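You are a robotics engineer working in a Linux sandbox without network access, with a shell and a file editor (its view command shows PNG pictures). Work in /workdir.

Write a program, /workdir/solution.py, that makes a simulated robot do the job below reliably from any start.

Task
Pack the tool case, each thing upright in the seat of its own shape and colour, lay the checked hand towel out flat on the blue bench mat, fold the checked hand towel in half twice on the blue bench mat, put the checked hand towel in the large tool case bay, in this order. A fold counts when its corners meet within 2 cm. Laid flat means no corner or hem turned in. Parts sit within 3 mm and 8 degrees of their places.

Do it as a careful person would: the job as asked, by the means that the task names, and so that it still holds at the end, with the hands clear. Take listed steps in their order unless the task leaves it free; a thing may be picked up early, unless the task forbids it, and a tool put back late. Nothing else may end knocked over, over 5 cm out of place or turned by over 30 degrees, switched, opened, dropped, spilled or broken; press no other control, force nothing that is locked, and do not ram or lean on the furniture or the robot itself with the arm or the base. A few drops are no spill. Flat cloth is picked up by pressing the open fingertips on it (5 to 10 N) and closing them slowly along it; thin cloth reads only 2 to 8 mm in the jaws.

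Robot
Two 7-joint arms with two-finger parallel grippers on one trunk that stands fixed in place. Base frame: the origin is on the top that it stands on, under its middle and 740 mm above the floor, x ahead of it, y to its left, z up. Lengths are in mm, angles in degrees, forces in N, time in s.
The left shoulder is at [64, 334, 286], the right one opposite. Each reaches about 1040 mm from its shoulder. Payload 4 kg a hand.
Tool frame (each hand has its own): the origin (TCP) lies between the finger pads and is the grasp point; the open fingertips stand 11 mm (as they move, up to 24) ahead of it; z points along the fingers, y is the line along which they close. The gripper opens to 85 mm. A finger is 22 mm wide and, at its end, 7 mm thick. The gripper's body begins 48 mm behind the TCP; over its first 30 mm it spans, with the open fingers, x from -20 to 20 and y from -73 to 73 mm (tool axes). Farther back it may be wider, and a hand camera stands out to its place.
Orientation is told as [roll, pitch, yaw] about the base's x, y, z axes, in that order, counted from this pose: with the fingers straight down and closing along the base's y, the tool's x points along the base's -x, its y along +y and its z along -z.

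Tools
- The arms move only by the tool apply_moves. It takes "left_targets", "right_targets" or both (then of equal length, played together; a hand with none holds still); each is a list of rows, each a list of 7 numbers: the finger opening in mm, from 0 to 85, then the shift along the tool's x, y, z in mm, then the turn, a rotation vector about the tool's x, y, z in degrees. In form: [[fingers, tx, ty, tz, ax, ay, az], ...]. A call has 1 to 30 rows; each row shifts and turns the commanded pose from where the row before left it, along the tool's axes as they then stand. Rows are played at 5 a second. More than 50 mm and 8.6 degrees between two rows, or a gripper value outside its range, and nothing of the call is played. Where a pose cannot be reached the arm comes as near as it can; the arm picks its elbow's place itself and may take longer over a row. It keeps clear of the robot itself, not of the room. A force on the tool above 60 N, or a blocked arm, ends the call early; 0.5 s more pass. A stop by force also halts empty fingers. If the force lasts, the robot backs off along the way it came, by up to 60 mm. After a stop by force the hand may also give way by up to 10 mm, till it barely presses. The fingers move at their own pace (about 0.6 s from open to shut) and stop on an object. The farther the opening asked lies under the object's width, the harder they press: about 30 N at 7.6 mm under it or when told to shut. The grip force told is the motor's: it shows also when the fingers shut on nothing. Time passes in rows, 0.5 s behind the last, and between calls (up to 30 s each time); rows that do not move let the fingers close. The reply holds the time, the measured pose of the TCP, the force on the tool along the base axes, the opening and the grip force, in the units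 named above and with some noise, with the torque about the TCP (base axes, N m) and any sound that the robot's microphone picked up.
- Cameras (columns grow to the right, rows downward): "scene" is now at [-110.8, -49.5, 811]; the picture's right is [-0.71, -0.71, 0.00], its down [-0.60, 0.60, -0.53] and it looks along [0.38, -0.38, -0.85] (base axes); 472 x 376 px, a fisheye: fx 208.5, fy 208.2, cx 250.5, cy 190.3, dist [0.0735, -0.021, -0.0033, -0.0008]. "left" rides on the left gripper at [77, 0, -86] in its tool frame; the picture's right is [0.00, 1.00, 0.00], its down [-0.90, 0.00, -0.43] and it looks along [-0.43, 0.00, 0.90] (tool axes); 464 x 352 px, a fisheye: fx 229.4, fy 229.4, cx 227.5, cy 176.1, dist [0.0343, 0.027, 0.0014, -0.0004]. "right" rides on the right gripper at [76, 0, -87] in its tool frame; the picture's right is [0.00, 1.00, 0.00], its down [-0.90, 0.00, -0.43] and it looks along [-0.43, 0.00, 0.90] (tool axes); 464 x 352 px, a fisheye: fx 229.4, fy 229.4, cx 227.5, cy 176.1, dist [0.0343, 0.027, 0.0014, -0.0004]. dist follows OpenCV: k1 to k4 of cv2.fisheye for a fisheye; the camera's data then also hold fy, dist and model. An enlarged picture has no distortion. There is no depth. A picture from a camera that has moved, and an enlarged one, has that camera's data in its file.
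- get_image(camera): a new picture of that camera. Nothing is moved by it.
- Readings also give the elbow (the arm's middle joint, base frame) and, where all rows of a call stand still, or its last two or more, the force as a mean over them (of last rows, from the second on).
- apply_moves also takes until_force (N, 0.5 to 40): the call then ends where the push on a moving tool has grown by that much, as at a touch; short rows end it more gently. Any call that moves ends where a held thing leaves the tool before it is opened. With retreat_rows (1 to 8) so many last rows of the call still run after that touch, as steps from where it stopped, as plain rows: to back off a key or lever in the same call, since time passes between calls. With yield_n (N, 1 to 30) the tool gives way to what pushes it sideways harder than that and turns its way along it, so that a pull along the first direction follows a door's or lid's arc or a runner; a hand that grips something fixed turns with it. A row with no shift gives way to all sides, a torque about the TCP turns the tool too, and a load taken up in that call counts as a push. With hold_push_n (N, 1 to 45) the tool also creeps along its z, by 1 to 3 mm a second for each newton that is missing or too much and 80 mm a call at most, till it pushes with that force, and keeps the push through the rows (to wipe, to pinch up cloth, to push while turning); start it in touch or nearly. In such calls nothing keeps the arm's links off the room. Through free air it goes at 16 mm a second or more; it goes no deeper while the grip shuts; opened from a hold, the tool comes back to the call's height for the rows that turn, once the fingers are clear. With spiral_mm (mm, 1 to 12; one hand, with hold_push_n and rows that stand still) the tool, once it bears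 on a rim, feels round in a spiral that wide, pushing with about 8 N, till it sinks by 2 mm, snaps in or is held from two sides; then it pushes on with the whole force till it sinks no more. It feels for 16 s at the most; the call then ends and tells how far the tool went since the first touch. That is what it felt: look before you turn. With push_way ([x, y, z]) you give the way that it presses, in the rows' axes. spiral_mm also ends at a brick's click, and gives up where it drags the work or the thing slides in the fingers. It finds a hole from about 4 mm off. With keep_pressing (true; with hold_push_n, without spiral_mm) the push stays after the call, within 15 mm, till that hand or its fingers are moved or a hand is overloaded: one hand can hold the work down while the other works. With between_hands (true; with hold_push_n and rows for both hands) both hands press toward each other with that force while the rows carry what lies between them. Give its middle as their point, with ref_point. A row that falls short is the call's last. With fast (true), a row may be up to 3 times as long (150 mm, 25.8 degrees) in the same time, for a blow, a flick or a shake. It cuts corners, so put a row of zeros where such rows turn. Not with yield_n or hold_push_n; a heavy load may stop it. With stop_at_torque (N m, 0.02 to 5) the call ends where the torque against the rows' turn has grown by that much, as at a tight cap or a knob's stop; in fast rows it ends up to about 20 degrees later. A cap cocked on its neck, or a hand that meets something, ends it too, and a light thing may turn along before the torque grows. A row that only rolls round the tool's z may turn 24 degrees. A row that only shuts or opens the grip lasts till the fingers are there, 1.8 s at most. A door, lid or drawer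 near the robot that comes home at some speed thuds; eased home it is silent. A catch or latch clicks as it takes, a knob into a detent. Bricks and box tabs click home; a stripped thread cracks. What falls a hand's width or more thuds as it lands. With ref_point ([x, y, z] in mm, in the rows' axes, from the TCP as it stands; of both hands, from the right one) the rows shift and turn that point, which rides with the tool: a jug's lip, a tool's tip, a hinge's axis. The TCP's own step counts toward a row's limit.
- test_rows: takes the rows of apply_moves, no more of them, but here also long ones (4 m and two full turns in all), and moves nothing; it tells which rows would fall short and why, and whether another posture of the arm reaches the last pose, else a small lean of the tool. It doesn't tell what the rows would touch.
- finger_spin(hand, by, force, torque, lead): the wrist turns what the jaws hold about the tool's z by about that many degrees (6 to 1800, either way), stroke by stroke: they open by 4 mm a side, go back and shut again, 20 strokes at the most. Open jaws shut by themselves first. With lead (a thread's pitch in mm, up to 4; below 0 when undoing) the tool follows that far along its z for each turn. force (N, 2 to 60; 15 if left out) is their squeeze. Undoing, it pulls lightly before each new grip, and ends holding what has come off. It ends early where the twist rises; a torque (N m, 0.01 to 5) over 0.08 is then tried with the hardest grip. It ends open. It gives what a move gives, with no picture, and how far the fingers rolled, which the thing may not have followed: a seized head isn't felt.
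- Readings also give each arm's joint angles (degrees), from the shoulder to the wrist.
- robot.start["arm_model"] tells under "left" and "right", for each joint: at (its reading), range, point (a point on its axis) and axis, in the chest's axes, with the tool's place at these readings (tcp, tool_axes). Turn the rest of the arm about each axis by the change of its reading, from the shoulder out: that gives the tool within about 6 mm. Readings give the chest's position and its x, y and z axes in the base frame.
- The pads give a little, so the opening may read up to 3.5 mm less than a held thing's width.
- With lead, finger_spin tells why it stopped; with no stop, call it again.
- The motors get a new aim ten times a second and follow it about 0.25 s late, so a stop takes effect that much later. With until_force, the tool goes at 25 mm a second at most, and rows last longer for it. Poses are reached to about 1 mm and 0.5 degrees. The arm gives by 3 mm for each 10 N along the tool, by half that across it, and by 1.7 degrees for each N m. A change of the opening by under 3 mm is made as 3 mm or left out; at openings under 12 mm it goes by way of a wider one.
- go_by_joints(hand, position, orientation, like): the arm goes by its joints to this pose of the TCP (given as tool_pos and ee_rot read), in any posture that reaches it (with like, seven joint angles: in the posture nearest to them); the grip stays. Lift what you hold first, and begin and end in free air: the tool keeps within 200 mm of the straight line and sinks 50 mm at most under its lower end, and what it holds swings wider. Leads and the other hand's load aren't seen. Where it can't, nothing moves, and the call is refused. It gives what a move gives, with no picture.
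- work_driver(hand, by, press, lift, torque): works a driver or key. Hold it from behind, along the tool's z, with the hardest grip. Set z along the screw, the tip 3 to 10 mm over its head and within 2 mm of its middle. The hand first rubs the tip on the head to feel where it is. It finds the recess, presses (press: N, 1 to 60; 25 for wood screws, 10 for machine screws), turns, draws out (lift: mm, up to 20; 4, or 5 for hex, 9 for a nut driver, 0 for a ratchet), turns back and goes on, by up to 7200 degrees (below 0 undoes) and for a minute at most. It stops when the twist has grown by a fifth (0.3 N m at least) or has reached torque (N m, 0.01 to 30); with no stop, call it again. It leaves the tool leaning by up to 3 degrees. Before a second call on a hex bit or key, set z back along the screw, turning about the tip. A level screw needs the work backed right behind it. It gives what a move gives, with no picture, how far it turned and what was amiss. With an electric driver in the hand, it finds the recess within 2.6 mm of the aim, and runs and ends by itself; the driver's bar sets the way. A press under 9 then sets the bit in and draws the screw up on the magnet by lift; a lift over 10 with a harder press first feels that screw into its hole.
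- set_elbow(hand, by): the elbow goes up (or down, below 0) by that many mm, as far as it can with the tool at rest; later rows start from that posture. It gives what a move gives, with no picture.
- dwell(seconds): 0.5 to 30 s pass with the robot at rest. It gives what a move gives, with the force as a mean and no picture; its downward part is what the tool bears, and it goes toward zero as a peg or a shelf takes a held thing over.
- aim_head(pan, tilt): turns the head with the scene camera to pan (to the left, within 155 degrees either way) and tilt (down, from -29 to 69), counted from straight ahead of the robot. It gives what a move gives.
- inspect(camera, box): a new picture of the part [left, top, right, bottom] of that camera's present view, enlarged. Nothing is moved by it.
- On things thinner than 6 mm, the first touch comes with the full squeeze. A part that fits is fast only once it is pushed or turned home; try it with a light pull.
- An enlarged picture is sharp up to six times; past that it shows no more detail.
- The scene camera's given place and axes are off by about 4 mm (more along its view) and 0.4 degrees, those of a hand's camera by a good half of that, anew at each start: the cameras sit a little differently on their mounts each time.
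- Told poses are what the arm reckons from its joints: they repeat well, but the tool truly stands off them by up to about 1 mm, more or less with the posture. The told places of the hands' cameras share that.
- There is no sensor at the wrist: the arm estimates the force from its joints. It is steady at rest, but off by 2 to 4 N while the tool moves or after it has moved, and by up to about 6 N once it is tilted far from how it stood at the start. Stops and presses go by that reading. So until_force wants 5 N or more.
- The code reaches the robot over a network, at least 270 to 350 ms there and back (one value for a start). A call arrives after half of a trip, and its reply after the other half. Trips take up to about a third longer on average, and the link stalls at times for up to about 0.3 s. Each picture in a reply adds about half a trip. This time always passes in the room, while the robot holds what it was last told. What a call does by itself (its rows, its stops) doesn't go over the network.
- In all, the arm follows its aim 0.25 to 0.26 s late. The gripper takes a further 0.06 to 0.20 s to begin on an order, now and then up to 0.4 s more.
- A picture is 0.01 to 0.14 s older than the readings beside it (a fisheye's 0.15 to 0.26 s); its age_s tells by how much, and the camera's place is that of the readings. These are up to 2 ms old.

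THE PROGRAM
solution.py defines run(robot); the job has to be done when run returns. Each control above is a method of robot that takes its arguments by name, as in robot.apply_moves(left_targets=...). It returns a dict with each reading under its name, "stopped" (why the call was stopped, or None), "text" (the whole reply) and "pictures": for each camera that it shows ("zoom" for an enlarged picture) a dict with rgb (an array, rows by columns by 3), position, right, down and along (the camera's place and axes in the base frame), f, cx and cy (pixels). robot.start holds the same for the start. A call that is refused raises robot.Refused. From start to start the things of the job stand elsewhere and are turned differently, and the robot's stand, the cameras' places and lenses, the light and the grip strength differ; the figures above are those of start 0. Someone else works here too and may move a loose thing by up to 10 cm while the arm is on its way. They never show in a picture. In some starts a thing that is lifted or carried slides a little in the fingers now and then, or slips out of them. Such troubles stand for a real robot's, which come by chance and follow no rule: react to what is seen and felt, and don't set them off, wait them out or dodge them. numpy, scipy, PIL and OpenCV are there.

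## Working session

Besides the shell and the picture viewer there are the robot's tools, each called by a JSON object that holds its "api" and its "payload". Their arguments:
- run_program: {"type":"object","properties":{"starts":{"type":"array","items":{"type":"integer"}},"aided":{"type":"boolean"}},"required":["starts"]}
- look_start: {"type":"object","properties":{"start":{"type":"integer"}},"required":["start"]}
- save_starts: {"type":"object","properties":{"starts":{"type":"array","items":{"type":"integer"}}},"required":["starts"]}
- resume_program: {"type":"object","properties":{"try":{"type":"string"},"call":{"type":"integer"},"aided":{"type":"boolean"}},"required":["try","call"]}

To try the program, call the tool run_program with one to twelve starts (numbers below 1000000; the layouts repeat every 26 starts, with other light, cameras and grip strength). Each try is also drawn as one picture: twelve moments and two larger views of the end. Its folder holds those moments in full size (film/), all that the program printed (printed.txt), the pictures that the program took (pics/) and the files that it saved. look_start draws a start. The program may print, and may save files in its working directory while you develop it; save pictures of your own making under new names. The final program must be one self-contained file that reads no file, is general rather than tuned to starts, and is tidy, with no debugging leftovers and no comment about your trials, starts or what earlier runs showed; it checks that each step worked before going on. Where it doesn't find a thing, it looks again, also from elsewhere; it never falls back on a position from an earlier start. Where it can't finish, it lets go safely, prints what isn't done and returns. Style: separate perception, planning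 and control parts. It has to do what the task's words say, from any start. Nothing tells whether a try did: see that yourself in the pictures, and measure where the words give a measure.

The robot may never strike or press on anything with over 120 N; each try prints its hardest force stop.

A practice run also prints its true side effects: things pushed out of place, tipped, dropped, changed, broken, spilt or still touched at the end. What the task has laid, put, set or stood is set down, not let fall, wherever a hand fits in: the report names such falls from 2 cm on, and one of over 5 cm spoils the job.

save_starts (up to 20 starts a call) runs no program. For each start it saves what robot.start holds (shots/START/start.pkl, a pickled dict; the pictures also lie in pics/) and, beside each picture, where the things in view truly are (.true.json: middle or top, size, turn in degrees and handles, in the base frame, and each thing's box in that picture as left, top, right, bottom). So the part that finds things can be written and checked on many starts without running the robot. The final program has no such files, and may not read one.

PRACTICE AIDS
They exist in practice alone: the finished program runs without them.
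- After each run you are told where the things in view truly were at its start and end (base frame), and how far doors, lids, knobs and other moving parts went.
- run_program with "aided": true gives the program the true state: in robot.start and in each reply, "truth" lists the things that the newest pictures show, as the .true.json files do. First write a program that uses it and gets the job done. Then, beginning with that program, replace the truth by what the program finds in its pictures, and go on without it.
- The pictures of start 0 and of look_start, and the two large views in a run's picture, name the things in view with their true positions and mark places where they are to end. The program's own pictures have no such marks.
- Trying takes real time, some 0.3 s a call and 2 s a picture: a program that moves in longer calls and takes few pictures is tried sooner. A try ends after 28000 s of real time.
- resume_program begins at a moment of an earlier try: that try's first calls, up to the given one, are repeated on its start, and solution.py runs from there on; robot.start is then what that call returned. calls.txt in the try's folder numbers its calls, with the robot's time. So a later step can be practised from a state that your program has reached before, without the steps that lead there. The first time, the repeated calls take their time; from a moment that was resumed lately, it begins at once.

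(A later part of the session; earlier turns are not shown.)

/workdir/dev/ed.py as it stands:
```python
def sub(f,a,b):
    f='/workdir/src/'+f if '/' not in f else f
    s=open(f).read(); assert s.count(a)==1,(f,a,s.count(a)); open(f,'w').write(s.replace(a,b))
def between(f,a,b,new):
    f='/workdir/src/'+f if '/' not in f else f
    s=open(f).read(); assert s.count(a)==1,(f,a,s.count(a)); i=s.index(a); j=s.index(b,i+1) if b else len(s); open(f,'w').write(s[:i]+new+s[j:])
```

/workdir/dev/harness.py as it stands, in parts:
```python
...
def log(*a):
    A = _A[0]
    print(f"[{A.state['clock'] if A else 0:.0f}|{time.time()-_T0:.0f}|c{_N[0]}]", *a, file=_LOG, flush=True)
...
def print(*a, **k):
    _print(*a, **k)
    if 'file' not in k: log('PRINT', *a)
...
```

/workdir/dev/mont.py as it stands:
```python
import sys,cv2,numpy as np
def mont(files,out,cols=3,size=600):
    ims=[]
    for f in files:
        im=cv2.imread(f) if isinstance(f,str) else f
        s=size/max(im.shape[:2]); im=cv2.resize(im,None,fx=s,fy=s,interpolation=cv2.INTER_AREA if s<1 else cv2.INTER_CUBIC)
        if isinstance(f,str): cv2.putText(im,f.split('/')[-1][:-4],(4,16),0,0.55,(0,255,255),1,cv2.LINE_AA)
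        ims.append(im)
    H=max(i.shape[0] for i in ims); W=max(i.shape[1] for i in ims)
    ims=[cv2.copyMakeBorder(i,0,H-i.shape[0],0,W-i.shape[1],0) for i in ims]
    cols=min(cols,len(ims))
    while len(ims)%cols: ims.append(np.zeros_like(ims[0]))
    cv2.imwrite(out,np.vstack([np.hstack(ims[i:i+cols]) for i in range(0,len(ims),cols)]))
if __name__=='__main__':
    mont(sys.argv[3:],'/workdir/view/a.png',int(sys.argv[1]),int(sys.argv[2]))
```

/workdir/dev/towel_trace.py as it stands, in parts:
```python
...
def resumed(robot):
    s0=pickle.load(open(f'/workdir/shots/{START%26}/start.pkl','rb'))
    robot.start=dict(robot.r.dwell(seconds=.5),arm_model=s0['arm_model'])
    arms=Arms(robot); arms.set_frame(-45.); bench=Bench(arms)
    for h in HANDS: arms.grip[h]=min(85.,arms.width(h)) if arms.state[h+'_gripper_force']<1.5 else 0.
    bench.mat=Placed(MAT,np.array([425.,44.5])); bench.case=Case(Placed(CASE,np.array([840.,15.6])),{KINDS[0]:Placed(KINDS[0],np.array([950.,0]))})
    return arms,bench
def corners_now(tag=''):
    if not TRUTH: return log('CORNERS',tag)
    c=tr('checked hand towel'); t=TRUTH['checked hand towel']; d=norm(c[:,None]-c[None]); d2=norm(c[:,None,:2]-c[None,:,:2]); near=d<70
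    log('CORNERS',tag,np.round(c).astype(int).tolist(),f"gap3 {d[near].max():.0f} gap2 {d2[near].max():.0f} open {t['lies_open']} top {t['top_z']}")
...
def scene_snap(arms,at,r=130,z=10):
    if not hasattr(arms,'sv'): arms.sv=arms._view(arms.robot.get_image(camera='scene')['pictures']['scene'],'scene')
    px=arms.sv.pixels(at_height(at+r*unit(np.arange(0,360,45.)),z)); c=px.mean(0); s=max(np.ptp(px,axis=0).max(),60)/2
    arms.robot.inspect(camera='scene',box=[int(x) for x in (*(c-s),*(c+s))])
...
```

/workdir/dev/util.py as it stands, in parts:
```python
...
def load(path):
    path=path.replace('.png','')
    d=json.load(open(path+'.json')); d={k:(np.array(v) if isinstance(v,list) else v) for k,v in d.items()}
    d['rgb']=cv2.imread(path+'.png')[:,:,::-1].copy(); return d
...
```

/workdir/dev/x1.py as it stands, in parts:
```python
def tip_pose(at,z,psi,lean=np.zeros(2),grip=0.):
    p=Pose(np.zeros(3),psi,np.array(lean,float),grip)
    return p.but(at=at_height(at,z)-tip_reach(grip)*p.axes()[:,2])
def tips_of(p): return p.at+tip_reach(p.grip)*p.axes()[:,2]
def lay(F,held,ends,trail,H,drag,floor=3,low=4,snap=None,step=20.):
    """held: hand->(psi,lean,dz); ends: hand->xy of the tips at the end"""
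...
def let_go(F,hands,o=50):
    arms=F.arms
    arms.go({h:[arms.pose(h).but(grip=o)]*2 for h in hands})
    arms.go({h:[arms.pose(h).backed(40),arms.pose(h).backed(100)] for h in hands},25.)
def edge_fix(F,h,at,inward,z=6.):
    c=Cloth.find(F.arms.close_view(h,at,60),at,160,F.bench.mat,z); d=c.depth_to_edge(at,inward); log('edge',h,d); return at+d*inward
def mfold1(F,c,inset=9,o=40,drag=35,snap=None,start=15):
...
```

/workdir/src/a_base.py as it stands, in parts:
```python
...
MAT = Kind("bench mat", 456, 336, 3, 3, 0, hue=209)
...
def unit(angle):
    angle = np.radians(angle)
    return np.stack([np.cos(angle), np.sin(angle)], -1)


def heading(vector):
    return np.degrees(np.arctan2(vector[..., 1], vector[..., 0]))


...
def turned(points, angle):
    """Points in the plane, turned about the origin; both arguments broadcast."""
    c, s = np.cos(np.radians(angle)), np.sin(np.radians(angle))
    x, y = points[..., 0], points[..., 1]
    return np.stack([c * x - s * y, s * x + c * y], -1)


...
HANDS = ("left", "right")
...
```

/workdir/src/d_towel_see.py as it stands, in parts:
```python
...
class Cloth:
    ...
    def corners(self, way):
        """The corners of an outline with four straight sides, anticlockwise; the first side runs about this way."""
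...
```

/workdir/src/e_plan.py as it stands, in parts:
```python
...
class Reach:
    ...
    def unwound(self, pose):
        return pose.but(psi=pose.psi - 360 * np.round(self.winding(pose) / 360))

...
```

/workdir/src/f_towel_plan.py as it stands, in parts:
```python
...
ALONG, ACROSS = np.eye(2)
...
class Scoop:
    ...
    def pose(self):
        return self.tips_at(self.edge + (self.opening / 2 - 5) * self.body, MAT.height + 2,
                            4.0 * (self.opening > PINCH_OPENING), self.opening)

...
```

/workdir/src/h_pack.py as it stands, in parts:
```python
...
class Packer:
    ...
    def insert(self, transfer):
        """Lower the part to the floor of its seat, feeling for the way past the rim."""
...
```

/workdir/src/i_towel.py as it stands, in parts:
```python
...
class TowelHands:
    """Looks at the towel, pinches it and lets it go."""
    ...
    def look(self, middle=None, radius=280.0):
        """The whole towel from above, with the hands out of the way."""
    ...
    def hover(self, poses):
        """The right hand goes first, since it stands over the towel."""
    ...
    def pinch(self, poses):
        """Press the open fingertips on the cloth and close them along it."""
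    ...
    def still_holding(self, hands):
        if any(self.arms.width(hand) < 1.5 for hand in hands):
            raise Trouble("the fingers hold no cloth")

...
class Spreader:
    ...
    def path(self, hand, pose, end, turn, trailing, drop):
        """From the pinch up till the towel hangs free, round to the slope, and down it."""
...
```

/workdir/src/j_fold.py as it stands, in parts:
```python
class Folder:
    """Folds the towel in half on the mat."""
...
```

```bash
cd /workdir; cat src/j_fold.py src/k_towel_job.py dev/xm.py; cat dev/towel_trace.py dev/harness.py
```

```text
class Folder:
    """Folds the towel in half on the mat."""

    def __init__(self, hands):
        self.hands, self.bench, self.arms = hands, hands.bench, hands.arms

    def in_reach(self, hand, poses):
        reach = self.arms.reach[hand]
        return [reach.eased(reach.unwound(pose), 12.0) for pose in poses]

    def follow(self, paths, step):
        self.arms.go({hand: self.in_reach(hand, path) for hand, path in paths.items()}, step)
        self.hands.still_holding(paths)

    def sighted(self, hand, scoop, radius=65.0):
        """The hold, by its corner as the hand's camera sees it from close by."""
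        middle = scoop.corner + 15 * (scoop.along + scoop.body)
        cloth = Cloth.find(self.arms.close_view(hand, middle, radius), middle, 2 * radius + 60, self.bench.mat, 6.0)
        corner = cloth.corner_near(scoop.corner, scoop.along, scoop.body) if cloth else None
        if corner is None or norm(corner - scoop.corner) > radius - 40:
            raise Trouble("a corner is not where it should be")
        return replace(scoop, corner=corner)

    def scoop(self, scoops):
        """Press the open fingers down, and sweep the edge up against the inner one."""
        arms = self.arms
        poses = {hand: arms.reach[hand].unwound(scoop.pose()) for hand, scoop in scoops.items()}
        if scoops["right"].opening <= PINCH_OPENING:
            return self.hands.pinch(poses)
        arms.go({hand: [pose.shifted(z=20)] for hand, pose in poses.items()})
        for hand, pose in poses.items():
            arms.move({hand: [pose.shifted(z=-4)]}, 5.0, until_force=8)
        arms.move({hand: [arms.pose(hand)] * 4 for hand in poses}, hold_push_n=10, keep_pressing=True)
        rows = {}
        for hand, scoop in scoops.items():
            pose, wide = arms.pose(hand), scoop.opening
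            rows[hand] = [pose.shifted(*(scoop.body * (wide - grip) / 2), tip_reach(grip) - tip_reach(wide)).but(grip=grip)
                          for grip in np.linspace(wide, 12, int(wide / 4) - 2)[1:]]
            rows[hand] += [rows[hand][-1].but(grip=0)] * 3
        arms.move(rows, hold_push_n=10)
        arms.move({hand: [arms.pose(hand).shifted(z=3)] * 2 for hand in scoops})
        self.hands.squeeze(scoops)

    def unscoop(self, scoops):
        """Open with the inner finger at rest, so that the outer one strokes the edge out flat."""
        arms, rows = self.arms, {}
        for hand, scoop in scoops.items():
            pose = arms.pose(hand)
            rows[hand] = [pose] * 4 + [pose.shifted(*(scoop.body * (4 - grip) / 2)).but(grip=grip)
                                       for grip in (*np.linspace(14, scoop.opening, 6), scoop.opening)]
        arms.move(rows, hold_push_n=4)
        arms.go({hand: [arms.pose(hand).shifted(z=30), arms.pose(hand).backed(100)] for hand in scoops}, 25.0)

    def run(self, fold):
        """Make a fold; tells where its middle then lies."""
        self.hands.hover({hand: self.arms.reach[hand].unwound(scoop.pose()) for hand, scoop in fold.scoops.items()})
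        scoops = {hand: self.sighted(hand, scoop) for hand, scoop in fold.scoops.items()}
        self.scoop(scoops)
        ends = laid_at(scoops, fold.middle, fold.body)
        self.follow({hand: fold.rise(scoops[hand], end) for hand, end in ends.items()}, 25.0)
        self.follow({hand: fold.lower_half(end) for hand, end in ends.items()}, 20.0)
        free = {hand: self.sighted(hand, end, 90.0) for hand, end in ends.items()}
        ends = laid_on(ends, free)
        self.follow({hand: fold.upper_half(end) for hand, end in ends.items()}, 15.0)
        self.unscoop(ends)
        return middle_of(ends) + fold.length / 4 * fold.body

    def stow(self, scoop):
        """Carry the folded towel by its open end and lay it in the bay."""
        self.hands.hover({"right": self.arms.reach["right"].unwound(scoop.pose())})
        scoop = self.sighted("right", scoop)
        self.scoop({"right": scoop})
        end, way, down = into_bay(scoop, self.bench.case)
        self.follow({"right": way}, 22.0)
        self.follow({"right": down}, 12.0)
        self.unscoop({"right": end})
        return self.bench.case.bay_middle()


class TowelJob:
    """Takes the towel through its steps, and looks after each how far it has truly got."""

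    STEPS = ("laid flat", "folded once", "folded twice", "put in the bay")

    def __init__(self, bench):
        self.bench, self.hands = bench, TowelHands(bench)
        self.spreader, self.folder = Spreader(self.hands), Folder(self.hands)
        self.done = 0

    def shows(self, cloth, steps):
        """Whether the towel looks as it should after so many steps."""
        mat = self.bench.mat
        if steps == 4:
            return self.bench.case.body.beyond(cloth.outline).max() < 0
        if steps == 1:
            return cloth.lies_flat() and cloth.lies_on(mat)
        return cloth.lies_folded(TOWEL_LENGTH / (steps - 1), TOWEL_WIDTH / 2) and cloth.lies_on(mat)

    def step(self, cloth):
        """Do the next step; tells the middle and the radius of the place to look at then."""
        mat = self.bench.mat
        if self.done == 0:
            return self.spreader.run(cloth), 280.0
        if self.done == 1:
            return self.folder.run(first_fold(cloth, mat)), 220.0
        if self.done == 2:
            return self.folder.run(second_fold(cloth, mat)), 140.0
        return self.folder.stow(packet_hold(cloth)), 140.0

    def run(self):
        place, hoped = (), 1
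        for _ in range(30):
            cloth = self.hands.look(*place)
            self.done = next((steps for steps in (hoped, self.done, 1) if steps and self.shows(cloth, steps)), 0)
            if self.done == len(self.STEPS):
                return
            try:
                place, hoped = self.step(cloth), self.done + 1
            except Trouble as trouble:
                print(f"towel, to be {self.STEPS[self.done]}: {trouble}")
                self.hands.release(HANDS)
                place, hoped = (cloth.middle, 240.0), 1
def tip_pose(at,z,psi,lean=np.zeros(2),grip=0.):
    p=Pose(np.zeros(3),psi,np.array(lean,float),grip)
    return p.but(at=at_height(at,z)-tip_reach(grip)*p.axes()[:,2])
def tips_of(p): return p.at+tip_reach(p.grip)*p.axes()[:,2]
def lay(F,held,ends,trail,H,drag,floor=3,low=4,snap=None,step=20.):
    """held: hand->(psi,lean,dz); ends: hand->xy of the tips at the end"""
    arms=F.arms; D=H+drag
    def P(h,s,z): return tip_pose(ends[h]+s*trail,floor+z+held[h][2],*held[h][:2])
    def S(tag):
        if snap: scene_snap(arms,np.mean(list(ends.values()),0)+trail*D*.7,snap,50); corners_now(tag)
    t={h:tips_of(arms.pose(h)) for h in ends}
    F.follow({h:[tip_pose(t[h][:2],t[h][2]+20,*held[h][:2]),tip_pose((t[h][:2]+ends[h]+D*trail)/2,H*.85,*held[h][:2]),P(h,D,H+25)] for h in ends},step); arms.rest(); S('hang')
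    F.follow({h:[P(h,D-4,H+5),P(h,D-50,H-18)] for h in ends},12.); S('touch')
    F.follow({h:[P(h,18,16),P(h,0,low)] for h in ends},step); S('down')
def let_go(F,hands,o=50):
    arms=F.arms
    arms.go({h:[arms.pose(h).but(grip=o)]*2 for h in hands})
    arms.go({h:[arms.pose(h).backed(40),arms.pose(h).backed(100)] for h in hands},25.)
def edge_fix(F,h,at,inward,z=6.):
    c=Cloth.find(F.arms.close_view(h,at,60),at,160,F.bench.mat,z); d=c.depth_to_edge(at,inward); log('edge',h,d); return at+d*inward
def mfold1(F,c,inset=9,o=40,drag=35,snap=None,start=15):
    arms=F.arms; H=F.hands; q=c.corners(ALONG); a,b=(q[0]+q[3])/2,(q[1]+q[2])/2; w=unit(heading(b-a))
    E={'left':(a,w),'right':(b,-w)}; psi=heading(w)+180
    mk=lambda h,e:arms.reach[h].unwound(H.pinch_pose(Pinch(e+inset*E[h][1],psi,None,o)))
    H.hover({h:mk(h,e) for h,(e,_) in E.items()})
    at={h:edge_fix(F,h,*E[h]) for h in E}
    t=tr('checked hand towel'); t=t[np.argsort(t[:,0]),:2]; log('mid true-seen',t[:2].mean(0)-at['left'],t[2:].mean(0)-at['right'])
    H.pinch({h:mk(h,at[h]) for h in E}); d=norm(at['right']-at['left'])/2-inset; hang=117
    lay(F,{h:(180.,np.zeros(2),0) for h in E},{'left':np.array([425-d,start+hang+drag]),'right':np.array([425+d,start+hang+drag])},-ACROSS,hang,drag,snap=snap)
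    let_go(F,E); pairs('fold1',None)
    return np.array([425.,start+hang+drag-50])
def mfold2(F,c,inset=6,os=40,oh=58,drag=55,shift=0,snap=None,side=28,dz=0):
    arms=F.arms; H=F.hands; q=c.corners(ALONG); hem,sp=(q[0]+q[1])/2,(q[2]+q[3])/2; w=unit(heading(q[2]-q[3])); n=turned(w,90)
    L=lambda e:arms.reach['left'].unwound(tip_pose(e-inset*n,MAT.height+3+11*np.sin(np.radians(side)),heading(w)+270,-side*n,os))
    R=lambda e:Scoop(e+shift*w,w,n,0.,oh,heading(w)+180)
    H.hover({'left':L(sp),'right':arms.reach['right'].unwound(R(hem).pose())})
    sp=edge_fix(F,'left',sp,-n,9.); hem=edge_fix(F,'right',hem,n)
    F.scoop({'right':R(hem)}); H.pinch({'left':L(sp)}); H.still_holding(HANDS)
    t={h:tips_of(arms.pose(h)) for h in HANDS}; gap=(t['left']-t['right'])[:2]; log('gap',gap,t)
    g=turned(gap,-heading(w)); e=np.array([262.,190]); hang=180
    lay(F,{'left':(270.,-side*ACROSS,5),'right':(180.,np.zeros(2),dz)},{'left':e,'right':e-g*[0,1]},ALONG,hang,drag,low=7,snap=snap)
    let_go(F,HANDS); corners_now('fold2')
    return np.array([345.,130])
SHOW_TOWEL[0]=True
trace('plan',lambda o:f"{o[0].name} worth {o[0].worth:.2f} "+' '.join(f"{p.at} s{p.tip.sure:.1f} dtrue {norm(tr('checked hand towel')[:,:2]-p.tip.at).min() if TRUTH else -1:.0f}" for p in o[0].pinches if p.tip)+f" body {o[0].body}",Spreader)
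trace('look',lambda c:f"spread {c.spread:.2f} flat {c.lies_flat()} rect {np.hstack(rectangle(c.outline))}",TowelHands)
trace('correction',lambda s:s,TowelHands)
def resumed(robot):
    s0=pickle.load(open(f'/workdir/shots/{START%26}/start.pkl','rb'))
    robot.start=dict(robot.r.dwell(seconds=.5),arm_model=s0['arm_model'])
    arms=Arms(robot); arms.set_frame(-45.); bench=Bench(arms)
    for h in HANDS: arms.grip[h]=min(85.,arms.width(h)) if arms.state[h+'_gripper_force']<1.5 else 0.
    bench.mat=Placed(MAT,np.array([425.,44.5])); bench.case=Case(Placed(CASE,np.array([840.,15.6])),{KINDS[0]:Placed(KINDS[0],np.array([950.,0]))})
    return arms,bench
def corners_now(tag=''):
    if not TRUTH: return log('CORNERS',tag)
    c=tr('checked hand towel'); t=TRUTH['checked hand towel']; d=norm(c[:,None]-c[None]); d2=norm(c[:,None,:2]-c[None,:,:2]); near=d<70
    log('CORNERS',tag,np.round(c).astype(int).tolist(),f"gap3 {d[near].max():.0f} gap2 {d2[near].max():.0f} open {t['lies_open']} top {t['top_z']}")
def _near(p):
    c=tr('checked hand towel'); return ' '.join(str(x[:2]-p) for x in c if norm(x[:2]-p)<40 and x[2]<25)
trace('sighted',lambda s:f"{s.corner} true-seen {_near(s.corner) if TRUTH else ''}",Folder)
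_sq=TowelHands.squeeze
def _squeeze(s,hands):
    a=[(s.arms.width(h),s.arms.state[h+'_gripper_force']) for h in hands]
    try: _sq(s,hands)
    finally: log('PINCHED',a,[(s.arms.width(h),s.arms.state[h+'_gripper_force']) for h in hands])
TowelHands.squeeze=_squeeze

def side_view(H,at,psi,r=110,z=10,h='right'):
    arms=H.arms
    p=arms.reach[h].unwound(Pose(at_height(at-150*unit(psi),95),psi,30*unit(psi),85))
    if arms.can({h:over(arms.pose(h),p)}): arms.go({h:over(arms.pose(h),p)}); arms.close_view(h,at,r,z)
def pairs(tag,body):
    """offset of the upper corner from the lower one: outward, sideways(+u or +v), dz"""
    c=tr('checked hand towel'); d=norm(c[:,None]-c[None])+np.eye(4)*999; o=[]
    for i in np.argsort(c[:,0]):
        j=np.argmin(d[i])
        if (i,j) not in o and (j,i) not in o: o.append((i,j))
    log('PAIRS',tag,[(int(i),int(j),np.round(c[i]).astype(int).tolist(),np.round(c[j]-c[i]).astype(int).tolist()) for i,j in o],'top',TRUTH['checked hand towel']['top_z'])
def scene_snap(arms,at,r=130,z=10):
    if not hasattr(arms,'sv'): arms.sv=arms._view(arms.robot.get_image(camera='scene')['pictures']['scene'],'scene')
    px=arms.sv.pixels(at_height(at+r*unit(np.arange(0,360,45.)),z)); c=px.mean(0); s=max(np.ptp(px,axis=0).max(),60)/2
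    arms.robot.inspect(camera='scene',box=[int(x) for x in (*(c-s),*(c+s))])
def pat(H,spots,psi,o=70,f=8):
    arms=H.arms
    P={h:arms.reach[h].eased(arms.reach[h].unwound(Pose(at_height(a,MAT.height+tip_reach(o)+6),psi,grip=o)),12) for h,a in spots.items()}
    arms.go({h:[p.shifted(z=35)] for h,p in P.items()})
    arms.move({h:[p.shifted(z=-4)] for h,p in P.items()},8.,until_force=f)
    arms.go({h:[p.shifted(z=35)] for h,p in P.items()})
def profile(H,at):
    arms=H.arms; p=arms.reach['left'].unwound(Pose(at_height(at-[55,0],110),0.,30*ALONG,85))
    if arms.can({'left':[p]}): arms.go({'left':[p]}); arms.close_view('left',at,75,10)


# ---------------------------------------------------------------- dev harness
import os, pickle, time, traceback, sys
np.set_printoptions(precision=1, suppress=True, linewidth=220)
cv2.setNumThreads(1)
START = int(os.getcwd().split('start')[-1]) if 'start' in os.getcwd() else 0
_LOG = open('log.txt', 'w'); _T0 = time.time(); _A = [None]; _N = [0]; TRUTH = {}
def log(*a):
    A = _A[0]
    print(f"[{A.state['clock'] if A else 0:.0f}|{time.time()-_T0:.0f}|c{_N[0]}]", *a, file=_LOG, flush=True)
_print = print
def print(*a, **k):
    _print(*a, **k)
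    if 'file' not in k: log('PRINT', *a)
def _caller():
    f = sys._getframe(2); names = []
    while f and len(names) < 3:
        if f.f_code.co_name not in ('go', 'move', '_move', 'run', '<lambda>', '_w', 'dev'): names.append(f.f_code.co_name)
        f = f.f_back
    return '<'.join(names[:2])
class Spy:
    def __init__(s, r): s.r = r; s.start = r.start; s.Refused = r.Refused; s.last = None; s.note(r.start)
    def note(s, o):
        for t in o.get('truth', None) or []: TRUTH[t['name']] = t
        s.last = o
    def __getattr__(s, n):
        f = getattr(s.r, n)
        def g(**k):
            _N[0] += 1
            o = f(**k); s.note(o); return o
        return g
_init = Arms.__init__
def _i(s, r): _init(s, r); _A[0] = s
Arms.__init__ = _i
_mv = Arms.move
def _move(s, paths, step=45.0, **o):
    ok = _mv(s, paths, step, **o)
    extra = [l for l in s.state['text'].split('\n') if l and not l.startswith(('clock', 'left_', 'right_', 'chest', 'head', 'left joints', 'right joints', 'truth'))]
    log(_caller(), *[f"{h[0]} {s.pose(h).vector()} e{(s.pose(h).vector()-paths[h][-1].vector())[:4]} w{s.width(h)} gf{s.state[h+'_gripper_force']} F{s.force(h)} j{np.round(s.state[h+'_joint angles']).astype(int).tolist()} el{(np.array(s.state[h+'_elbow'])@s.frame)[1]:.0f}" for h in paths], (s.state['stopped'] or '')[:90], *[e[:150] for e in extra if not e.startswith('stopped')])
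    return ok
Arms.move = _move
_re = Arms.raise_elbow
def _r(s, h):
    a = s.state[h+'_joint angles']; _re(s, h); b = s.state[h+'_joint angles']
    if a is not b: log('elbow', h, np.round(a), np.round(b), s.pose(h).vector())
Arms.raise_elbow = _r
_te = Arms.tuck_left_elbow
def _t(s):
    a = s.state['left_joint angles']; _te(s); b = s.state['left_joint angles']
    if a is not b: log('elbow tuck', np.round(a), np.round(b), s.pose('left').vector())
Arms.tuck_left_elbow = _t
_can = Arms.can
def _c(s, paths):
    ok = _can(s, paths)
    if not ok: log('cannot', _caller(), [p.vector().round().astype(int).tolist() for h in paths for p in paths[h][:3]], s.robot.last['text'][:260].replace('\n', ' '))
    return ok
Arms.can = _c
def tr(name):
    t = TRUTH.get(name)
    if not t: return None
    F = _A[0].frame
    if 'own_corners' in t: return np.array(t['own_corners']) @ F
    return np.r_[np.array(t['centre']) @ F, t['yaw'] - heading(F[:2, 0]) + (90 if name == 'fuse carton' else 0), t['tilt']]
os.makedirs('views', exist_ok=True)
def _wrapview(name):
    f = getattr(Arms, name)
    def _w(s, *a, **k):
        v = f(s, *a, **k); who = _caller(); fresh = {t['name']: t for t in s.robot.last.get('truth', None) or []}
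        pickle.dump(dict(picture=v.picture, position=v.position, axes=v.axes, solids=v.in_the_way, truth=fresh, frame=s.frame, who=who, args=a, pose={h: s.pose(h).vector() for h in HANDS}), open(f'views/{_N[0]:04d}.pkl', 'wb'))
        t = fresh.get('checked hand towel')
        log('view', who, a[0], *([np.round(tr(t['name'])).astype(int).tolist(), 'open', t['lies_open'], 'top', t['top_z']] if t and SHOW_TOWEL[0] else []))
        return v
    setattr(Arms, name, _w)
SHOW_TOWEL = [False]
_wrapview('wide_view'); _wrapview('close_view')
def _show(p):
    if not isinstance(p, Placed): return p
    t = tr(p.kind.name) if p.kind.name != 'bench mat' else None
    return f"{p.kind.name} {p.at} yaw {p.yaw:.1f} foot {p.foot:.1f} s{p.score:.2f}" + (f" TRUE {t} err {p.at-t[:2]} {wrap(p.yaw-t[3],180):.1f}" if t is not None else '')
def trace(name, show=_show, owner=None):
    f = getattr(owner, name) if owner else globals()[name]
    def _w(*a, **k):
        o = f(*a, **k)
        if o is not None and (owner or sys._getframe(1).f_code.co_name not in ('find_part', 'find_seats', '<dictcomp>', 'find_case') or name == 'mount_error'): log(' ', name, show(o))
        return o
    if owner: setattr(owner, name, _w)
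    else: globals()[name] = _w
for _n in ('find_part', 'fit_thing', 'fit_seat', 'find_large'): trace(_n)
trace('find_seats', lambda o: [(k.name.split()[1], p.at.round(1).tolist(), round(p.score, 2)) for k, p in o.items()])
trace('mount_error', lambda o: (o[0].round(2).tolist(), [(k.name.split()[1], p.round(1).tolist()) for k, p in o[1].items()]))
trace('plan', lambda t: f"{t.grip.part.kind.name} grip {t.grip.pose.vector()} -> {t.pose().vector()} cost {t.grip.cost:.1f}/{t.cost:.1f} seated {t.seated}", Packer)
_run = globals().get('run')
def run(robot):
    try: (globals().get('dev') or _run)(Spy(robot))
    except BaseException:
        log(traceback.format_exc()); _print(traceback.format_exc()[-130:])
    log('end, cpu', time.process_time())
RUN = int(os.path.basename(os.getcwd())[:3]) if 'start' in os.getcwd() else 0
```

```bash
cd /workdir; cat src/d_towel_see.py dev/x1.py | cut -c1-260; cat dev/build.sh dev/tail_towel.py; ls runs | tail -20
```

```text
# =============================================================================
# Perception: the towel
# =============================================================================

TOWEL_LENGTH, TOWEL_WIDTH, STRIPE = 393.0, 271.0, 8.0
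TOWEL_DIAGONAL = float(np.hypot(TOWEL_LENGTH, TOWEL_WIDTH))


def redness(rgb):
    return np.log(rgb[..., 0] + 12) - np.log(rgb[..., 1] + 12)


def towel_mask(plan, mat):
    """The largest patch of red checks, with the pale stripes between and beside them."""
    rgb = plan.blur(plan.rgb, 0.6 * plan.step)
    red = plan.opened((hue_likeness(rgb, 0, 17, 0.4) > 0.5) & plan.seen, 3)
    near = cv2.dilate(red.astype(np.uint8), plan.disc(2 * STRIPE + 4)) > 0
    pink = redness(rgb) > max(redness(plan.view.bench).item(), 0.0) + 0.1
    on_mat = (mat.beyond(plan.grid) < -4) & (chroma(rgb)[..., 0] > -0.2)
    mask = plan.closed(red | plan.opened(near & (pink | on_mat) & plan.seen, 4), 1.6 * STRIPE)
    patches = plan.blobs(mask, 1500)
    return plan.filled(patches[0]) if patches else None


@dataclass(eq=False)
class Tip:
    """A point of the towel's outline, the two sides that run from it, and how like hems they are."""
    at: np.ndarray
    sides: np.ndarray
    hems: np.ndarray

    @property
    def inward(self):
        return unit(heading(self.sides.sum(0)))

    @property
    def angle(self):
        return np.degrees(np.arccos(np.clip(self.sides[0] @ self.sides[1], -1, 1)))

    @property
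    def sure(self):
        """0 to 1: how likely this is a corner of the towel and not of a fold."""
        square = ramp(abs(self.angle - 88), 35, 12)
        return float(max(self.hems.min() * (0.6 + 0.4 * square), 0.45 * self.hems.max() * ramp(self.angle, 100, 65)))


class Cloth:
    """The towel as it is seen from above."""

    def __init__(self, plan, mask):
        self.plan, self.mask = plan, mask
        ring = plan.blobs(mask, 0)[0]
        ring = ring if cv2.contourArea(ring.astype(np.float32), True) > 0 else ring[::-1]
        ring = gaussian_filter1d(ring, 1.5 / plan.step, axis=0, mode="wrap")
        run = np.r_[0, np.cumsum(norm(np.diff(ring, axis=0)))]
        self.outline = np.stack([np.interp(np.arange(0, run[-1], 2.0), run, column) for column in ring.T], -1)
        self.middle = plan.grid[mask].mean(0)
        self.spread = area(self.outline) / (TOWEL_LENGTH * TOWEL_WIDTH)
        around = cv2.dilate(mask.astype(np.uint8), plan.disc(3 * plan.step)) > 0
        self.whole = plan.seen[around].all() and around[1:-1, 1:-1].sum() == around.sum()

    @staticmethod
    def find(view, middle, size, mat, z=8.0):
        plan = Plan(view, middle, size, z, float(np.clip(size / 500, 1.0, 3.0)))
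        mask = towel_mask(plan, mat)
        return None if mask is None else Cloth(plan, mask)

    def covers(self, points):
        return self.plan.sample(self.mask, points) > 0.5

    def corners(self, way):
        """The corners of an outline with four straight sides, anticlockwise; the first side runs about this way."""
        middle, _, _, yaw = rectangle(self.outline)
        yaw = heading(way) + wrap(yaw - heading(way), 90)
        lines = []
        for quarter in range(4):
            x, y = turned(self.outline - middle, -yaw - 90 * quarter).T
            side = self.outline[(np.abs(x) < 0.85 * x.max()) & (y < 0.6 * y.min())]
            lines.append(cv2.fitLine(side.astype(np.float32), cv2.DIST_L1, 0, 0.01, 0.01).reshape(2, 2))
        return np.array([point + way * np.linalg.solve(np.stack([way, -other_way], 1), other - point)[0]
                         for (way, point), (other_way, other) in zip(lines, np.roll(lines, 1, 0))], float)

    def depth_to_edge(self, near, inward):
        """How far inward of a point the outline is met; None where it isn't to be seen."""
        depths = np.arange(-50.0, 50.0, 0.5)
        lines = near + np.outer(depths, inward) + np.arange(-8, 9, 2)[:, None, None] * turned(inward, 90)
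        on, seen = self.covers(lines), self.plan.sample(self.plan.seen, lines) > 0.5
        found = [depths[first] for first, row in zip(on.argmax(1), seen) if first > 8 and row[first - 8]]
        return np.median(found) if len(found) >= 5 else None

    def corner_near(self, near, along, body):
        """The corner from which the cloth lies these two ways, or None."""
        for distance in (40, 18):
            for inward, other in ((body, along), (along, body)):
                depth = self.depth_to_edge(near + distance * other, inward)
                if depth is None:
                    return None
                near = near + depth * inward
        return near

    def lies_flat(self):
        """Whether the outline is the towel's full rectangle, with no corner or hem turned in."""
        middle, length, width, yaw = rectangle(self.outline)
        local = turned(self.outline - middle, -yaw)
        corners = np.array([[-1, -1], [1, -1], [1, 1], [-1, 1]]) * [length / 2, width / 2]
        missing = max(norm(local - corner).min() for corner in corners)
        return self.spread > 0.94 and missing < 18 and length > TOWEL_LENGTH - 10 and width > TOWEL_WIDTH - 10

    def lies_folded(self, length, width):
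        """Whether the outline is a filled rectangle of about this size."""
        corners = self.corners(np.array([1.0, 0.0]))
        sides = norm(np.roll(corners, -1, 0) - corners).reshape(2, 2)
        over = sides[:, np.argsort(-sides.sum(0))] - [length, width]
        return bool(np.all((over > -22) & (over < 22))) and area(self.outline) > 0.93 * area(corners)

    def lies_on(self, mat):
        return mat.beyond(self.outline).max() < 0

    @cached_property
    def stripes(self):
        """The slope of the pattern at each cell; none at the outline."""
        plan = self.plan
        smooth = plan.blur(redness(plan.rgb), 1.3)
        inner = cv2.erode(self.mask.astype(np.uint8), plan.disc(7))
        return np.dstack(np.gradient(smooth)[::-1]) * inner[..., None]

    def runs_with_stripes(self, points, way):
        """0 to 1: whether the stripes at these points run this way, as they do beside a hem."""
        slopes = self.plan.sample(self.stripes, points).reshape(-1, 2)
        weight, off = norm(slopes) ** 2, wrap(heading(slopes) - heading(way) - 90, 180)
        return float(ramp(weight @ np.exp(-(off / 14) ** 2) / (weight.sum() + 1e-6), 0.1, 0.3))

    def hem_between(self, start, end, inward):
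        """How much of the way between two points the stripes run along it."""
        line = np.linspace(start, end, 120)
        band = line + np.arange(4.0, 34.0, 2.0)[:, None, None] * inward
        return np.mean([self.runs_with_stripes(part, end - start) for part in np.split(band, 6, axis=1)])

    @cached_property
    def tips(self):
        ring, count = self.outline, len(self.outline)
        back, ahead = np.roll(ring, 13, 0) - ring, np.roll(ring, -13, 0) - ring
        angle = (heading(back) - heading(ahead)) % 360
        tips = []
        for index in np.flatnonzero((angle < 132) & (angle == minimum_filter1d(angle, 17, mode="wrap"))):
            sides, hems = [], []
            for sign in (-1, 1):
                side = ring[(index + sign * np.arange(3, 22)) % count]
                way = unit(heading(side[-7:].mean(0) - side[:7].mean(0)))
                inside = side + np.arange(4.0, 28.0, 1.5)[:, None, None] * turned(way, 90 * sign)
                sides.append(way)
                hems.append(self.runs_with_stripes(inside, way))
            tips.append(Tip(ring[index], np.array(sides), np.array(hems)))
        return tips
def tip_pose(at,z,psi,lean=np.zeros(2),grip=0.):
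    p=Pose(np.zeros(3),psi,np.array(lean,float),grip)
    return p.but(at=at_height(at,z)-tip_reach(grip)*p.axes()[:,2])
def tips_of(p): return p.at+tip_reach(p.grip)*p.axes()[:,2]
def lay(F,held,ends,trail,H,drag,floor=3,low=4,snap=None,step=20.):
    """held: hand->(psi,lean,dz); ends: hand->xy of the tips at the end"""
    arms=F.arms; D=H+drag
    def P(h,s,z): return tip_pose(ends[h]+s*trail,floor+z+held[h][2],*held[h][:2])
    def S(tag):
        if snap: scene_snap(arms,np.mean(list(ends.values()),0)+trail*D*.7,snap,50); corners_now(tag)
    t={h:tips_of(arms.pose(h)) for h in ends}
    F.follow({h:[tip_pose(t[h][:2],t[h][2]+20,*held[h][:2]),tip_pose((t[h][:2]+ends[h]+D*trail)/2,H*.85,*held[h][:2]),P(h,D,H+25)] for h in ends},step); arms.rest(); S('hang')
    F.follow({h:[P(h,D-4,H+5),P(h,D-50,H-18)] for h in ends},12.); S('touch')
    F.follow({h:[P(h,18,16),P(h,0,low)] for h in ends},step); S('down')
def let_go(F,hands,o=50):
    arms=F.arms
    arms.go({h:[arms.pose(h).but(grip=o)]*2 for h in hands})
    arms.go({h:[arms.pose(h).backed(40),arms.pose(h).backed(100)] for h in hands},25.)
def edge_fix(F,h,at,inward,z=6.):
    c=Cloth.find(F.arms.close_view(h,at,60),at,160,F.bench.mat,z); d=c.depth_to_edge(at,inward); log('edge',h,d); return at+d*inward
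def mfold1(F,c,inset=9,o=40,drag=35,snap=None,start=15):
    arms=F.arms; H=F.hands; q=c.corners(ALONG); a,b=(q[0]+q[3])/2,(q[1]+q[2])/2; w=unit(heading(b-a))
    E={'left':(a,w),'right':(b,-w)}; psi=heading(w)+180
    mk=lambda h,e:arms.reach[h].unwound(H.pinch_pose(Pinch(e+inset*E[h][1],psi,None,o)))
    H.hover({h:mk(h,e) for h,(e,_) in E.items()})
    at={h:edge_fix(F,h,*E[h]) for h in E}
    t=tr('checked hand towel'); t=t[np.argsort(t[:,0]),:2]; log('mid true-seen',t[:2].mean(0)-at['left'],t[2:].mean(0)-at['right'])
    H.pinch({h:mk(h,at[h]) for h in E}); d=norm(at['right']-at['left'])/2-inset; hang=117
    lay(F,{h:(180.,np.zeros(2),0) for h in E},{'left':np.array([425-d,start+hang+drag]),'right':np.array([425+d,start+hang+drag])},-ACROSS,hang,drag,snap=snap)
    let_go(F,E); pairs('fold1',None)
    return np.array([425.,start+hang+drag-50])
def mfold2(F,c,inset=6,os=40,oh=58,drag=55,shift=0,snap=None,side=28,dz=0):
    arms=F.arms; H=F.hands; q=c.corners(ALONG); hem,sp=(q[0]+q[1])/2,(q[2]+q[3])/2; w=unit(heading(q[2]-q[3])); n=turned(w,90)
    L=lambda e:arms.reach['left'].unwound(tip_pose(e-inset*n,MAT.height+3+11*np.sin(np.radians(side)),heading(w)+270,-side*n,os))
    R=lambda e:Scoop(e+shift*w,w,n,0.,oh,heading(w)+180)
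    H.hover({'left':L(sp),'right':arms.reach['right'].unwound(R(hem).pose())})
    sp=edge_fix(F,'left',sp,-n,9.); hem=edge_fix(F,'right',hem,n)
    F.scoop({'right':R(hem)}); H.pinch({'left':L(sp)}); H.still_holding(HANDS)
    t={h:tips_of(arms.pose(h)) for h in HANDS}; gap=(t['left']-t['right'])[:2]; log('gap',gap,t)
    g=turned(gap,-heading(w)); e=np.array([262.,190]); hang=180
    lay(F,{'left':(270.,-side*ACROSS,5),'right':(180.,np.zeros(2),dz)},{'left':e,'right':e-g*[0,1]},ALONG,hang,drag,low=7,snap=snap)
    let_go(F,HANDS); corners_now('fold2')
    return np.array([345.,130])
def dev(robot):
    arms,bench=resumed(robot); H=TowelHands(bench); F=Folder(H)
    c=H.look(np.array([425.,50]),220)
    c=H.look(mfold1(F,c,snap=230),220); corners_now('end1')
    c=H.look(mfold2(F,c,snap=150),140); corners_now('end2')
#!/bin/bash
# build.sh [tail file]: dev build; build.sh final: clean build
cd /workdir
if [ "$1" = final ]; then cat src/*.py > solution.py; else cat src/*.py dev/harness.py dev/towel_trace.py $1 > solution.py; fi
python3 -m py_compile solution.py
_sh=TowelJob.shows
def _shows(s,c,k):
    o=_sh(s,c,k); q=c.corners(ALONG)
    if o or k>1: corners_now(f'step{k} {o} sides {norm(np.roll(q,-1,0)-q).round().astype(int).tolist()}')
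    return o
TowelJob.shows=_shows
def begin(robot):
    arms=Arms(robot); bench=Bench(arms); bench.find_mat(); bench.park('left'); bench.find_case()
    return arms,bench
def dev(robot):
    arms,bench=begin(robot); J=TowelJob(bench); n=[0]; st=J.step
    def step(c):
        n[0]+=1
        if n[0]>13: raise KeyError('enough')
        return st(c)
    J.step=step
    try: J.run()
    except (Trouble,KeyError) as t: print(t)
    print(J.done,n[0])
072_start2
073_start2
074_start0
074_start1
074_start10
074_start11
074_start12
074_start3
074_start4
074_start5
074_start6
074_start7
074_start8
074_start9
075_start7
076_start7
077_start7
078_start7
079_start7
080_start7
```

```bash
cd /workdir; python3 - <<'E'
import json,glob
for f in sorted(glob.glob('shots/7/pics/*.true.json'))[:1]:
    print(f); 
    for t in json.load(open(f)):
        if 'towel' in t['name'] or 'bay' in t['name']: print(t)
E
ls runs/080_start7 runs/080_start7/pics; cat runs/080_start7/printed.txt | tail; grep -E "CORNERS|PAIRS|gap|PINCH" runs/080_start7/log.txt | cut -c1-250
```

```text
shots/7/pics/000_left.true.json
runs/080_start7:
calls.txt
film
film.png
log.txt
pics
printed.txt
solution.py
views

runs/080_start7/pics:
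170_zoom.json
170_zoom.png
176_right.json
176_right.png
178_zoom.json
178_zoom.png
183_left.json
183_left.png
185_zoom.json
185_zoom.png
187_zoom.json
187_zoom.png
198_scene.json
198_scene.png
199_zoom.json
199_zoom.png
201_zoom.json
201_zoom.png
203_zoom.json
203_zoom.png
211_zoom.json
211_zoom.png
215_zoom.json
215_zoom.png
217_zoom.json
217_zoom.png
238_zoom.json
238_zoom.png
241_zoom.json
241_zoom.png
243_zoom.json
243_zoom.png
250_zoom.json
250_zoom.png
[310|49|c22] PINCHED [(3.7, 3.9), (1.7, 28.2)] [(3.7, 4.8), (1.7, 28.1)]
[314|63|c26] CORNERS hang [[226, 16, 19], [228, 17, 22], [622, 11, 20], [618, 7, 29]] gap3 11 gap2 6 open 0.12 top 156.0
[317|71|c28] CORNERS touch [[230, 11, 4], [227, 26, 4], [624, 21, 4], [609, 6, 4]] gap3 21 gap2 21 open 0.26 top 118.0
[320|82|c30] CORNERS down [[223, 47, 5], [226, 50, 4], [622, 47, 4], [620, 42, 4]] gap3 5 gap2 5 open 0.5 top 25.0
[325|93|c32] PAIRS fold1 [(0, 1, [224, 46, 5], [1, 4, -1]), (3, 2, [619, 40, 6], [3, 7, -2])] top 28.0
[333|102|c37] CORNERS end1 [[224, 46, 5], [226, 50, 4], [622, 47, 4], [619, 40, 6]] gap3 8 gap2 8 open 0.5 top 28.0
[366|165|c52] PINCHED [(3.7, 3.4)] [(3.7, 2.7)]
[382|216|c59] PINCHED [(4.8, 4.1)] [(4.8, 4.9)]
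[382|216|c59] gap [ 2.3 70.9] {'left': array([427.6, 153.3,   9. ]), 'right': array([425.3,  82.5,   5.3])}
[387|235|c62] CORNERS hang [[457, 49, 77], [480, 187, 4], [525, 175, 5], [522, 92, 56]] gap3 46 gap2 46 open 0.13 top 224.0
[390|245|c64] CORNERS touch [[391, 56, 35], [479, 187, 7], [516, 168, 4], [472, 99, 14]] gap3 41 gap2 41 open 0.13 top 183.0
[394|264|c66] CORNERS down [[360, 47, 10], [426, 202, 6], [462, 181, 4], [445, 121, 4]] gap3 63 gap2 63 open 0.3 top 32.0
[399|274|c68] CORNERS fold2 [[361, 48, 11], [426, 202, 7], [465, 180, 4], [446, 120, 4]] gap3 63 gap2 63 open 0.31 top 40.0
[406|280|c73] CORNERS end2 [[361, 48, 11], [426, 202, 7], [465, 180, 4], [446, 120, 4]] gap3 63 gap2 63 open 0.31 top 40.0Traceback (most recent call last):
  File "<stdin>", line 5, in <module>
TypeError: string indices must be integers, not 'str'
```

```bash
cd /workdir; grep -E "mid true|edge" runs/080_start7/log.txt | cut -c1-200; python3 dev/mont.py 3 464 runs/080_start7/pics/{211,215,217}_zoom.png
```

```text
[290|17|c13] view edge_fix<mfold1 left [[231, -91, 4], [229, 175, 4], [626, 174, 4], [618, -91, 6]] open 1.0 top 20.0
[290|17|c13] edge left -8.0
[292|19|c15] view edge_fix<mfold1 right [[231, -91, 4], [229, 175, 4], [626, 174, 4], [618, -91, 6]] open 1.0 top 20.0
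[292|19|c15] edge right -1.0
[292|19|c15] mid true-seen [0.6 0.7] [-3.1 -1.5]
[343|110|c41] view edge_fix<mfold2 left [[224, 46, 5], [226, 50, 4], [622, 47, 4], [619, 40, 6]] open 0.5 top 28.0
[343|110|c41] edge left 9.5
[345|113|c43] view edge_fix<mfold2 right [[224, 46, 5], [226, 50, 4], [622, 47, 4], [619, 40, 6]] open 0.5 top 28.0
[345|113|c43] edge right -4.0
```

View /workdir/view/a.png

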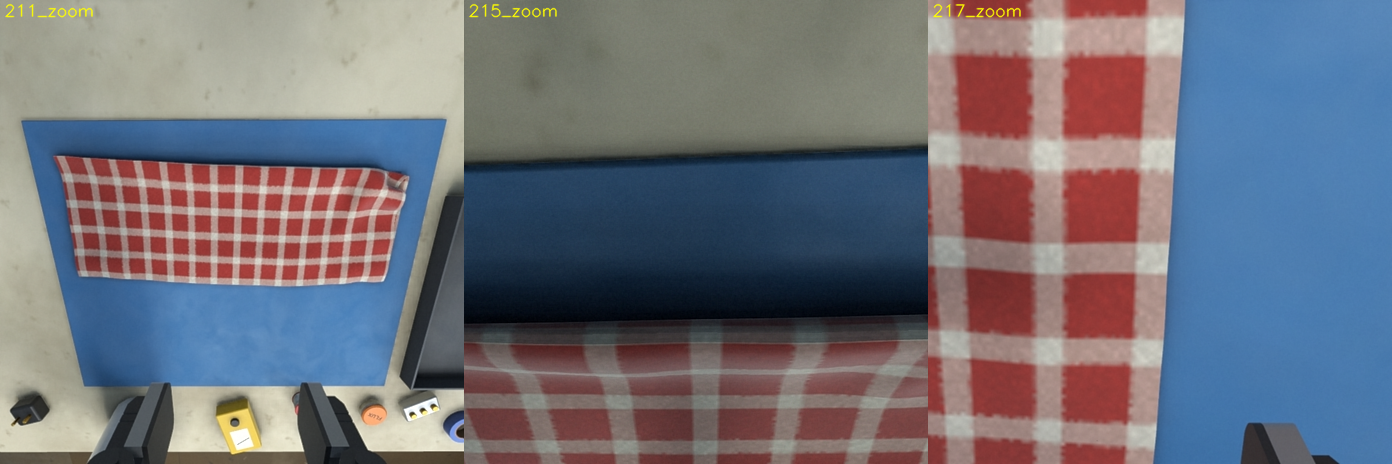

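```bash
cd /workdir; python3 - <<'E'
import sys; sys.path.insert(0,'dev')
from ed import *
sub('dev/xm.py',"def mfold1(F,c,inset=9,o=40,drag=35,snap=None,start=15):","def mfold1(F,c,inset=9,o=40,drag=35,snap=None,start=15,bias=0):")
sub('dev/xm.py',"w=unit(heading(b-a))\n    E=","w=unit(heading(b-a)); a,b=a-bias*turned(w,90),b-bias*turned(w,90)\n    E=")
open('dev/xm.py','a').write('''def mfold2p(F,c,inset=6,os=40,oh=44,drag=55,snap=None,side=20,hside=15,ov=4,dz=0,slack=0,e=np.array([262.,185])):
    arms=F.arms; H=F.hands; q=c.corners(ALONG); hem,sp=(q[0]+q[1])/2,(q[2]+q[3])/2; w=unit(heading(q[2]-q[3])); n=turned(w,90)
    L=lambda e:arms.reach['left'].unwound(tip_pose(e-inset*n,MAT.height+3+11*np.sin(np.radians(side)),heading(w)+270,-side*n,os))
    R=lambda e:arms.reach['right'].unwound(tip_pose(e+(ov+11*np.cos(np.radians(hside)))*n,MAT.height+1+11*np.sin(np.radians(hside)),heading(w)+270,hside*n,oh))
    H.hover({'left':L(sp),'right':R(hem)})
    sp=edge_fix(F,'left',sp,-n,9.); hem=edge_fix(F,'right',hem,n,5.)
    H.pinch({'right':R(hem),'left':L(sp)}); H.still_holding(HANDS)
    t={h:tips_of(arms.pose(h)) for h in HANDS}; gap=(t['left']-t['right'])[:2]; log('gap',gap,t); corners_now('pinched')
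    if snap: scene_snap(arms,hem+50*n,90,10)
    g=turned(gap,-heading(w)); hang=180
    lay(F,{'left':(270.,-side*ACROSS,4),'right':(270.,hside*ACROSS,3+dz)},{'left':e,'right':e-(g[1]-slack)*ACROSS},ALONG,hang,drag,low=5,snap=snap)
    let_go(F,HANDS); corners_now('fold2')
    return e+[85,-55]
''')
E
cat > dev/t_.py <<'E'
def dev(robot):
    arms,bench=resumed(robot); H=TowelHands(bench); F=Folder(H)
    c=H.look(np.array([425.,50]),220)
    c=H.look(mfold1(F,c,bias=7),220); corners_now('end1')
    c=H.look(mfold2p(F,c,snap=150),140); corners_now('end2')
E
cat dev/xm.py dev/t_.py > dev/x1.py; dev/build.sh dev/x1.py
```

```text
(no output)
```

{"api": "resume_program", "payload": {"try": "074_start7", "call": 137, "aided": true}}

```text
start 7: the program ran to its end; ended at 354 s after 43 calls; force stops 0; side effects: kit towel is still touched; picture: runs/081_start7/film.png
truly, at the start (base frame, mm): solder reel middle [269.0, -480.0, 15.0], turned -136.0 degrees; signal finder middle [169.0, -443.0, 17.0], turned 62.0 degrees; flux tin middle [335.0, -571.0, 11.0], turned 112.0 degrees; aerial splitter middle [393.0, -614.0, 14.0], turned 162.0 degrees; fuse carton middle [249.0, -544.0, 12.0], turned 48.0 degrees; tape roll middle [420.0, -700.0, 10.0], turned -11.0 degrees; meter battery middle [503.0, -800.0, 9.0], turned 165.0 degrees; power adaptor middle [588.0, -827.0, 23.0], turned 51.0 degrees; checked hand towel middle [713.0, -225.0, 22.0], its own corners [[693.0, -289.0, 1.0], [576.0, -203.0, 2.0], [685.0, -142.0, 8.0], [827.0, -214.0, 1.0]], 27% lying open; blue bench mat top [332.0, -269.0, 3.0], turned -45.0 degrees; large tool case bay top [552.0, -530.0, 5.0], turned -45.0 degrees; tool case middle [605.0, -583.0, 18.0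], turned -45.0 degrees
truly, at the end (base frame, mm): signal finder middle [169.0, -443.0, 17.0], turned 62.0 degrees; flux tin middle [335.0, -571.0, 11.0], turned 112.0 degrees; aerial splitter middle [393.0, -614.0, 14.0], turned 162.0 degrees; fuse carton middle [249.0, -544.0, 12.0], turned 48.0 degrees; tape roll middle [420.0, -700.0, 10.0], turned -11.0 degrees; power adaptor middle [588.0, -827.0, 23.0], turned 51.0 degrees; checked hand towel middle [382.0, -221.0, 5.0], its own corners [[208.0, -117.0, 6.0], [207.0, -116.0, 4.0], [476.0, -401.0, 4.0], [471.0, -400.0, 4.0]], 50% lying open; blue bench mat top [332.0, -269.0, 3.0], turned -45.0 degrees; large tool case bay top [552.0, -530.0, 5.0], turned -45.0 degrees; phone charger middle [-35.0, -191.0, 24.0], turned -30.0 degrees; lamp starter middle [-7.0, -78.0, 17.0], turned -45.0 degrees; tool case middle [605.0, -583.0, 18.0], turned -45.0 degrees
ion.py", line 1685, in still_holding
    raise Trouble("the fingers hold no cloth")
<run_path>.Trouble: the fingers hold no cloth
```

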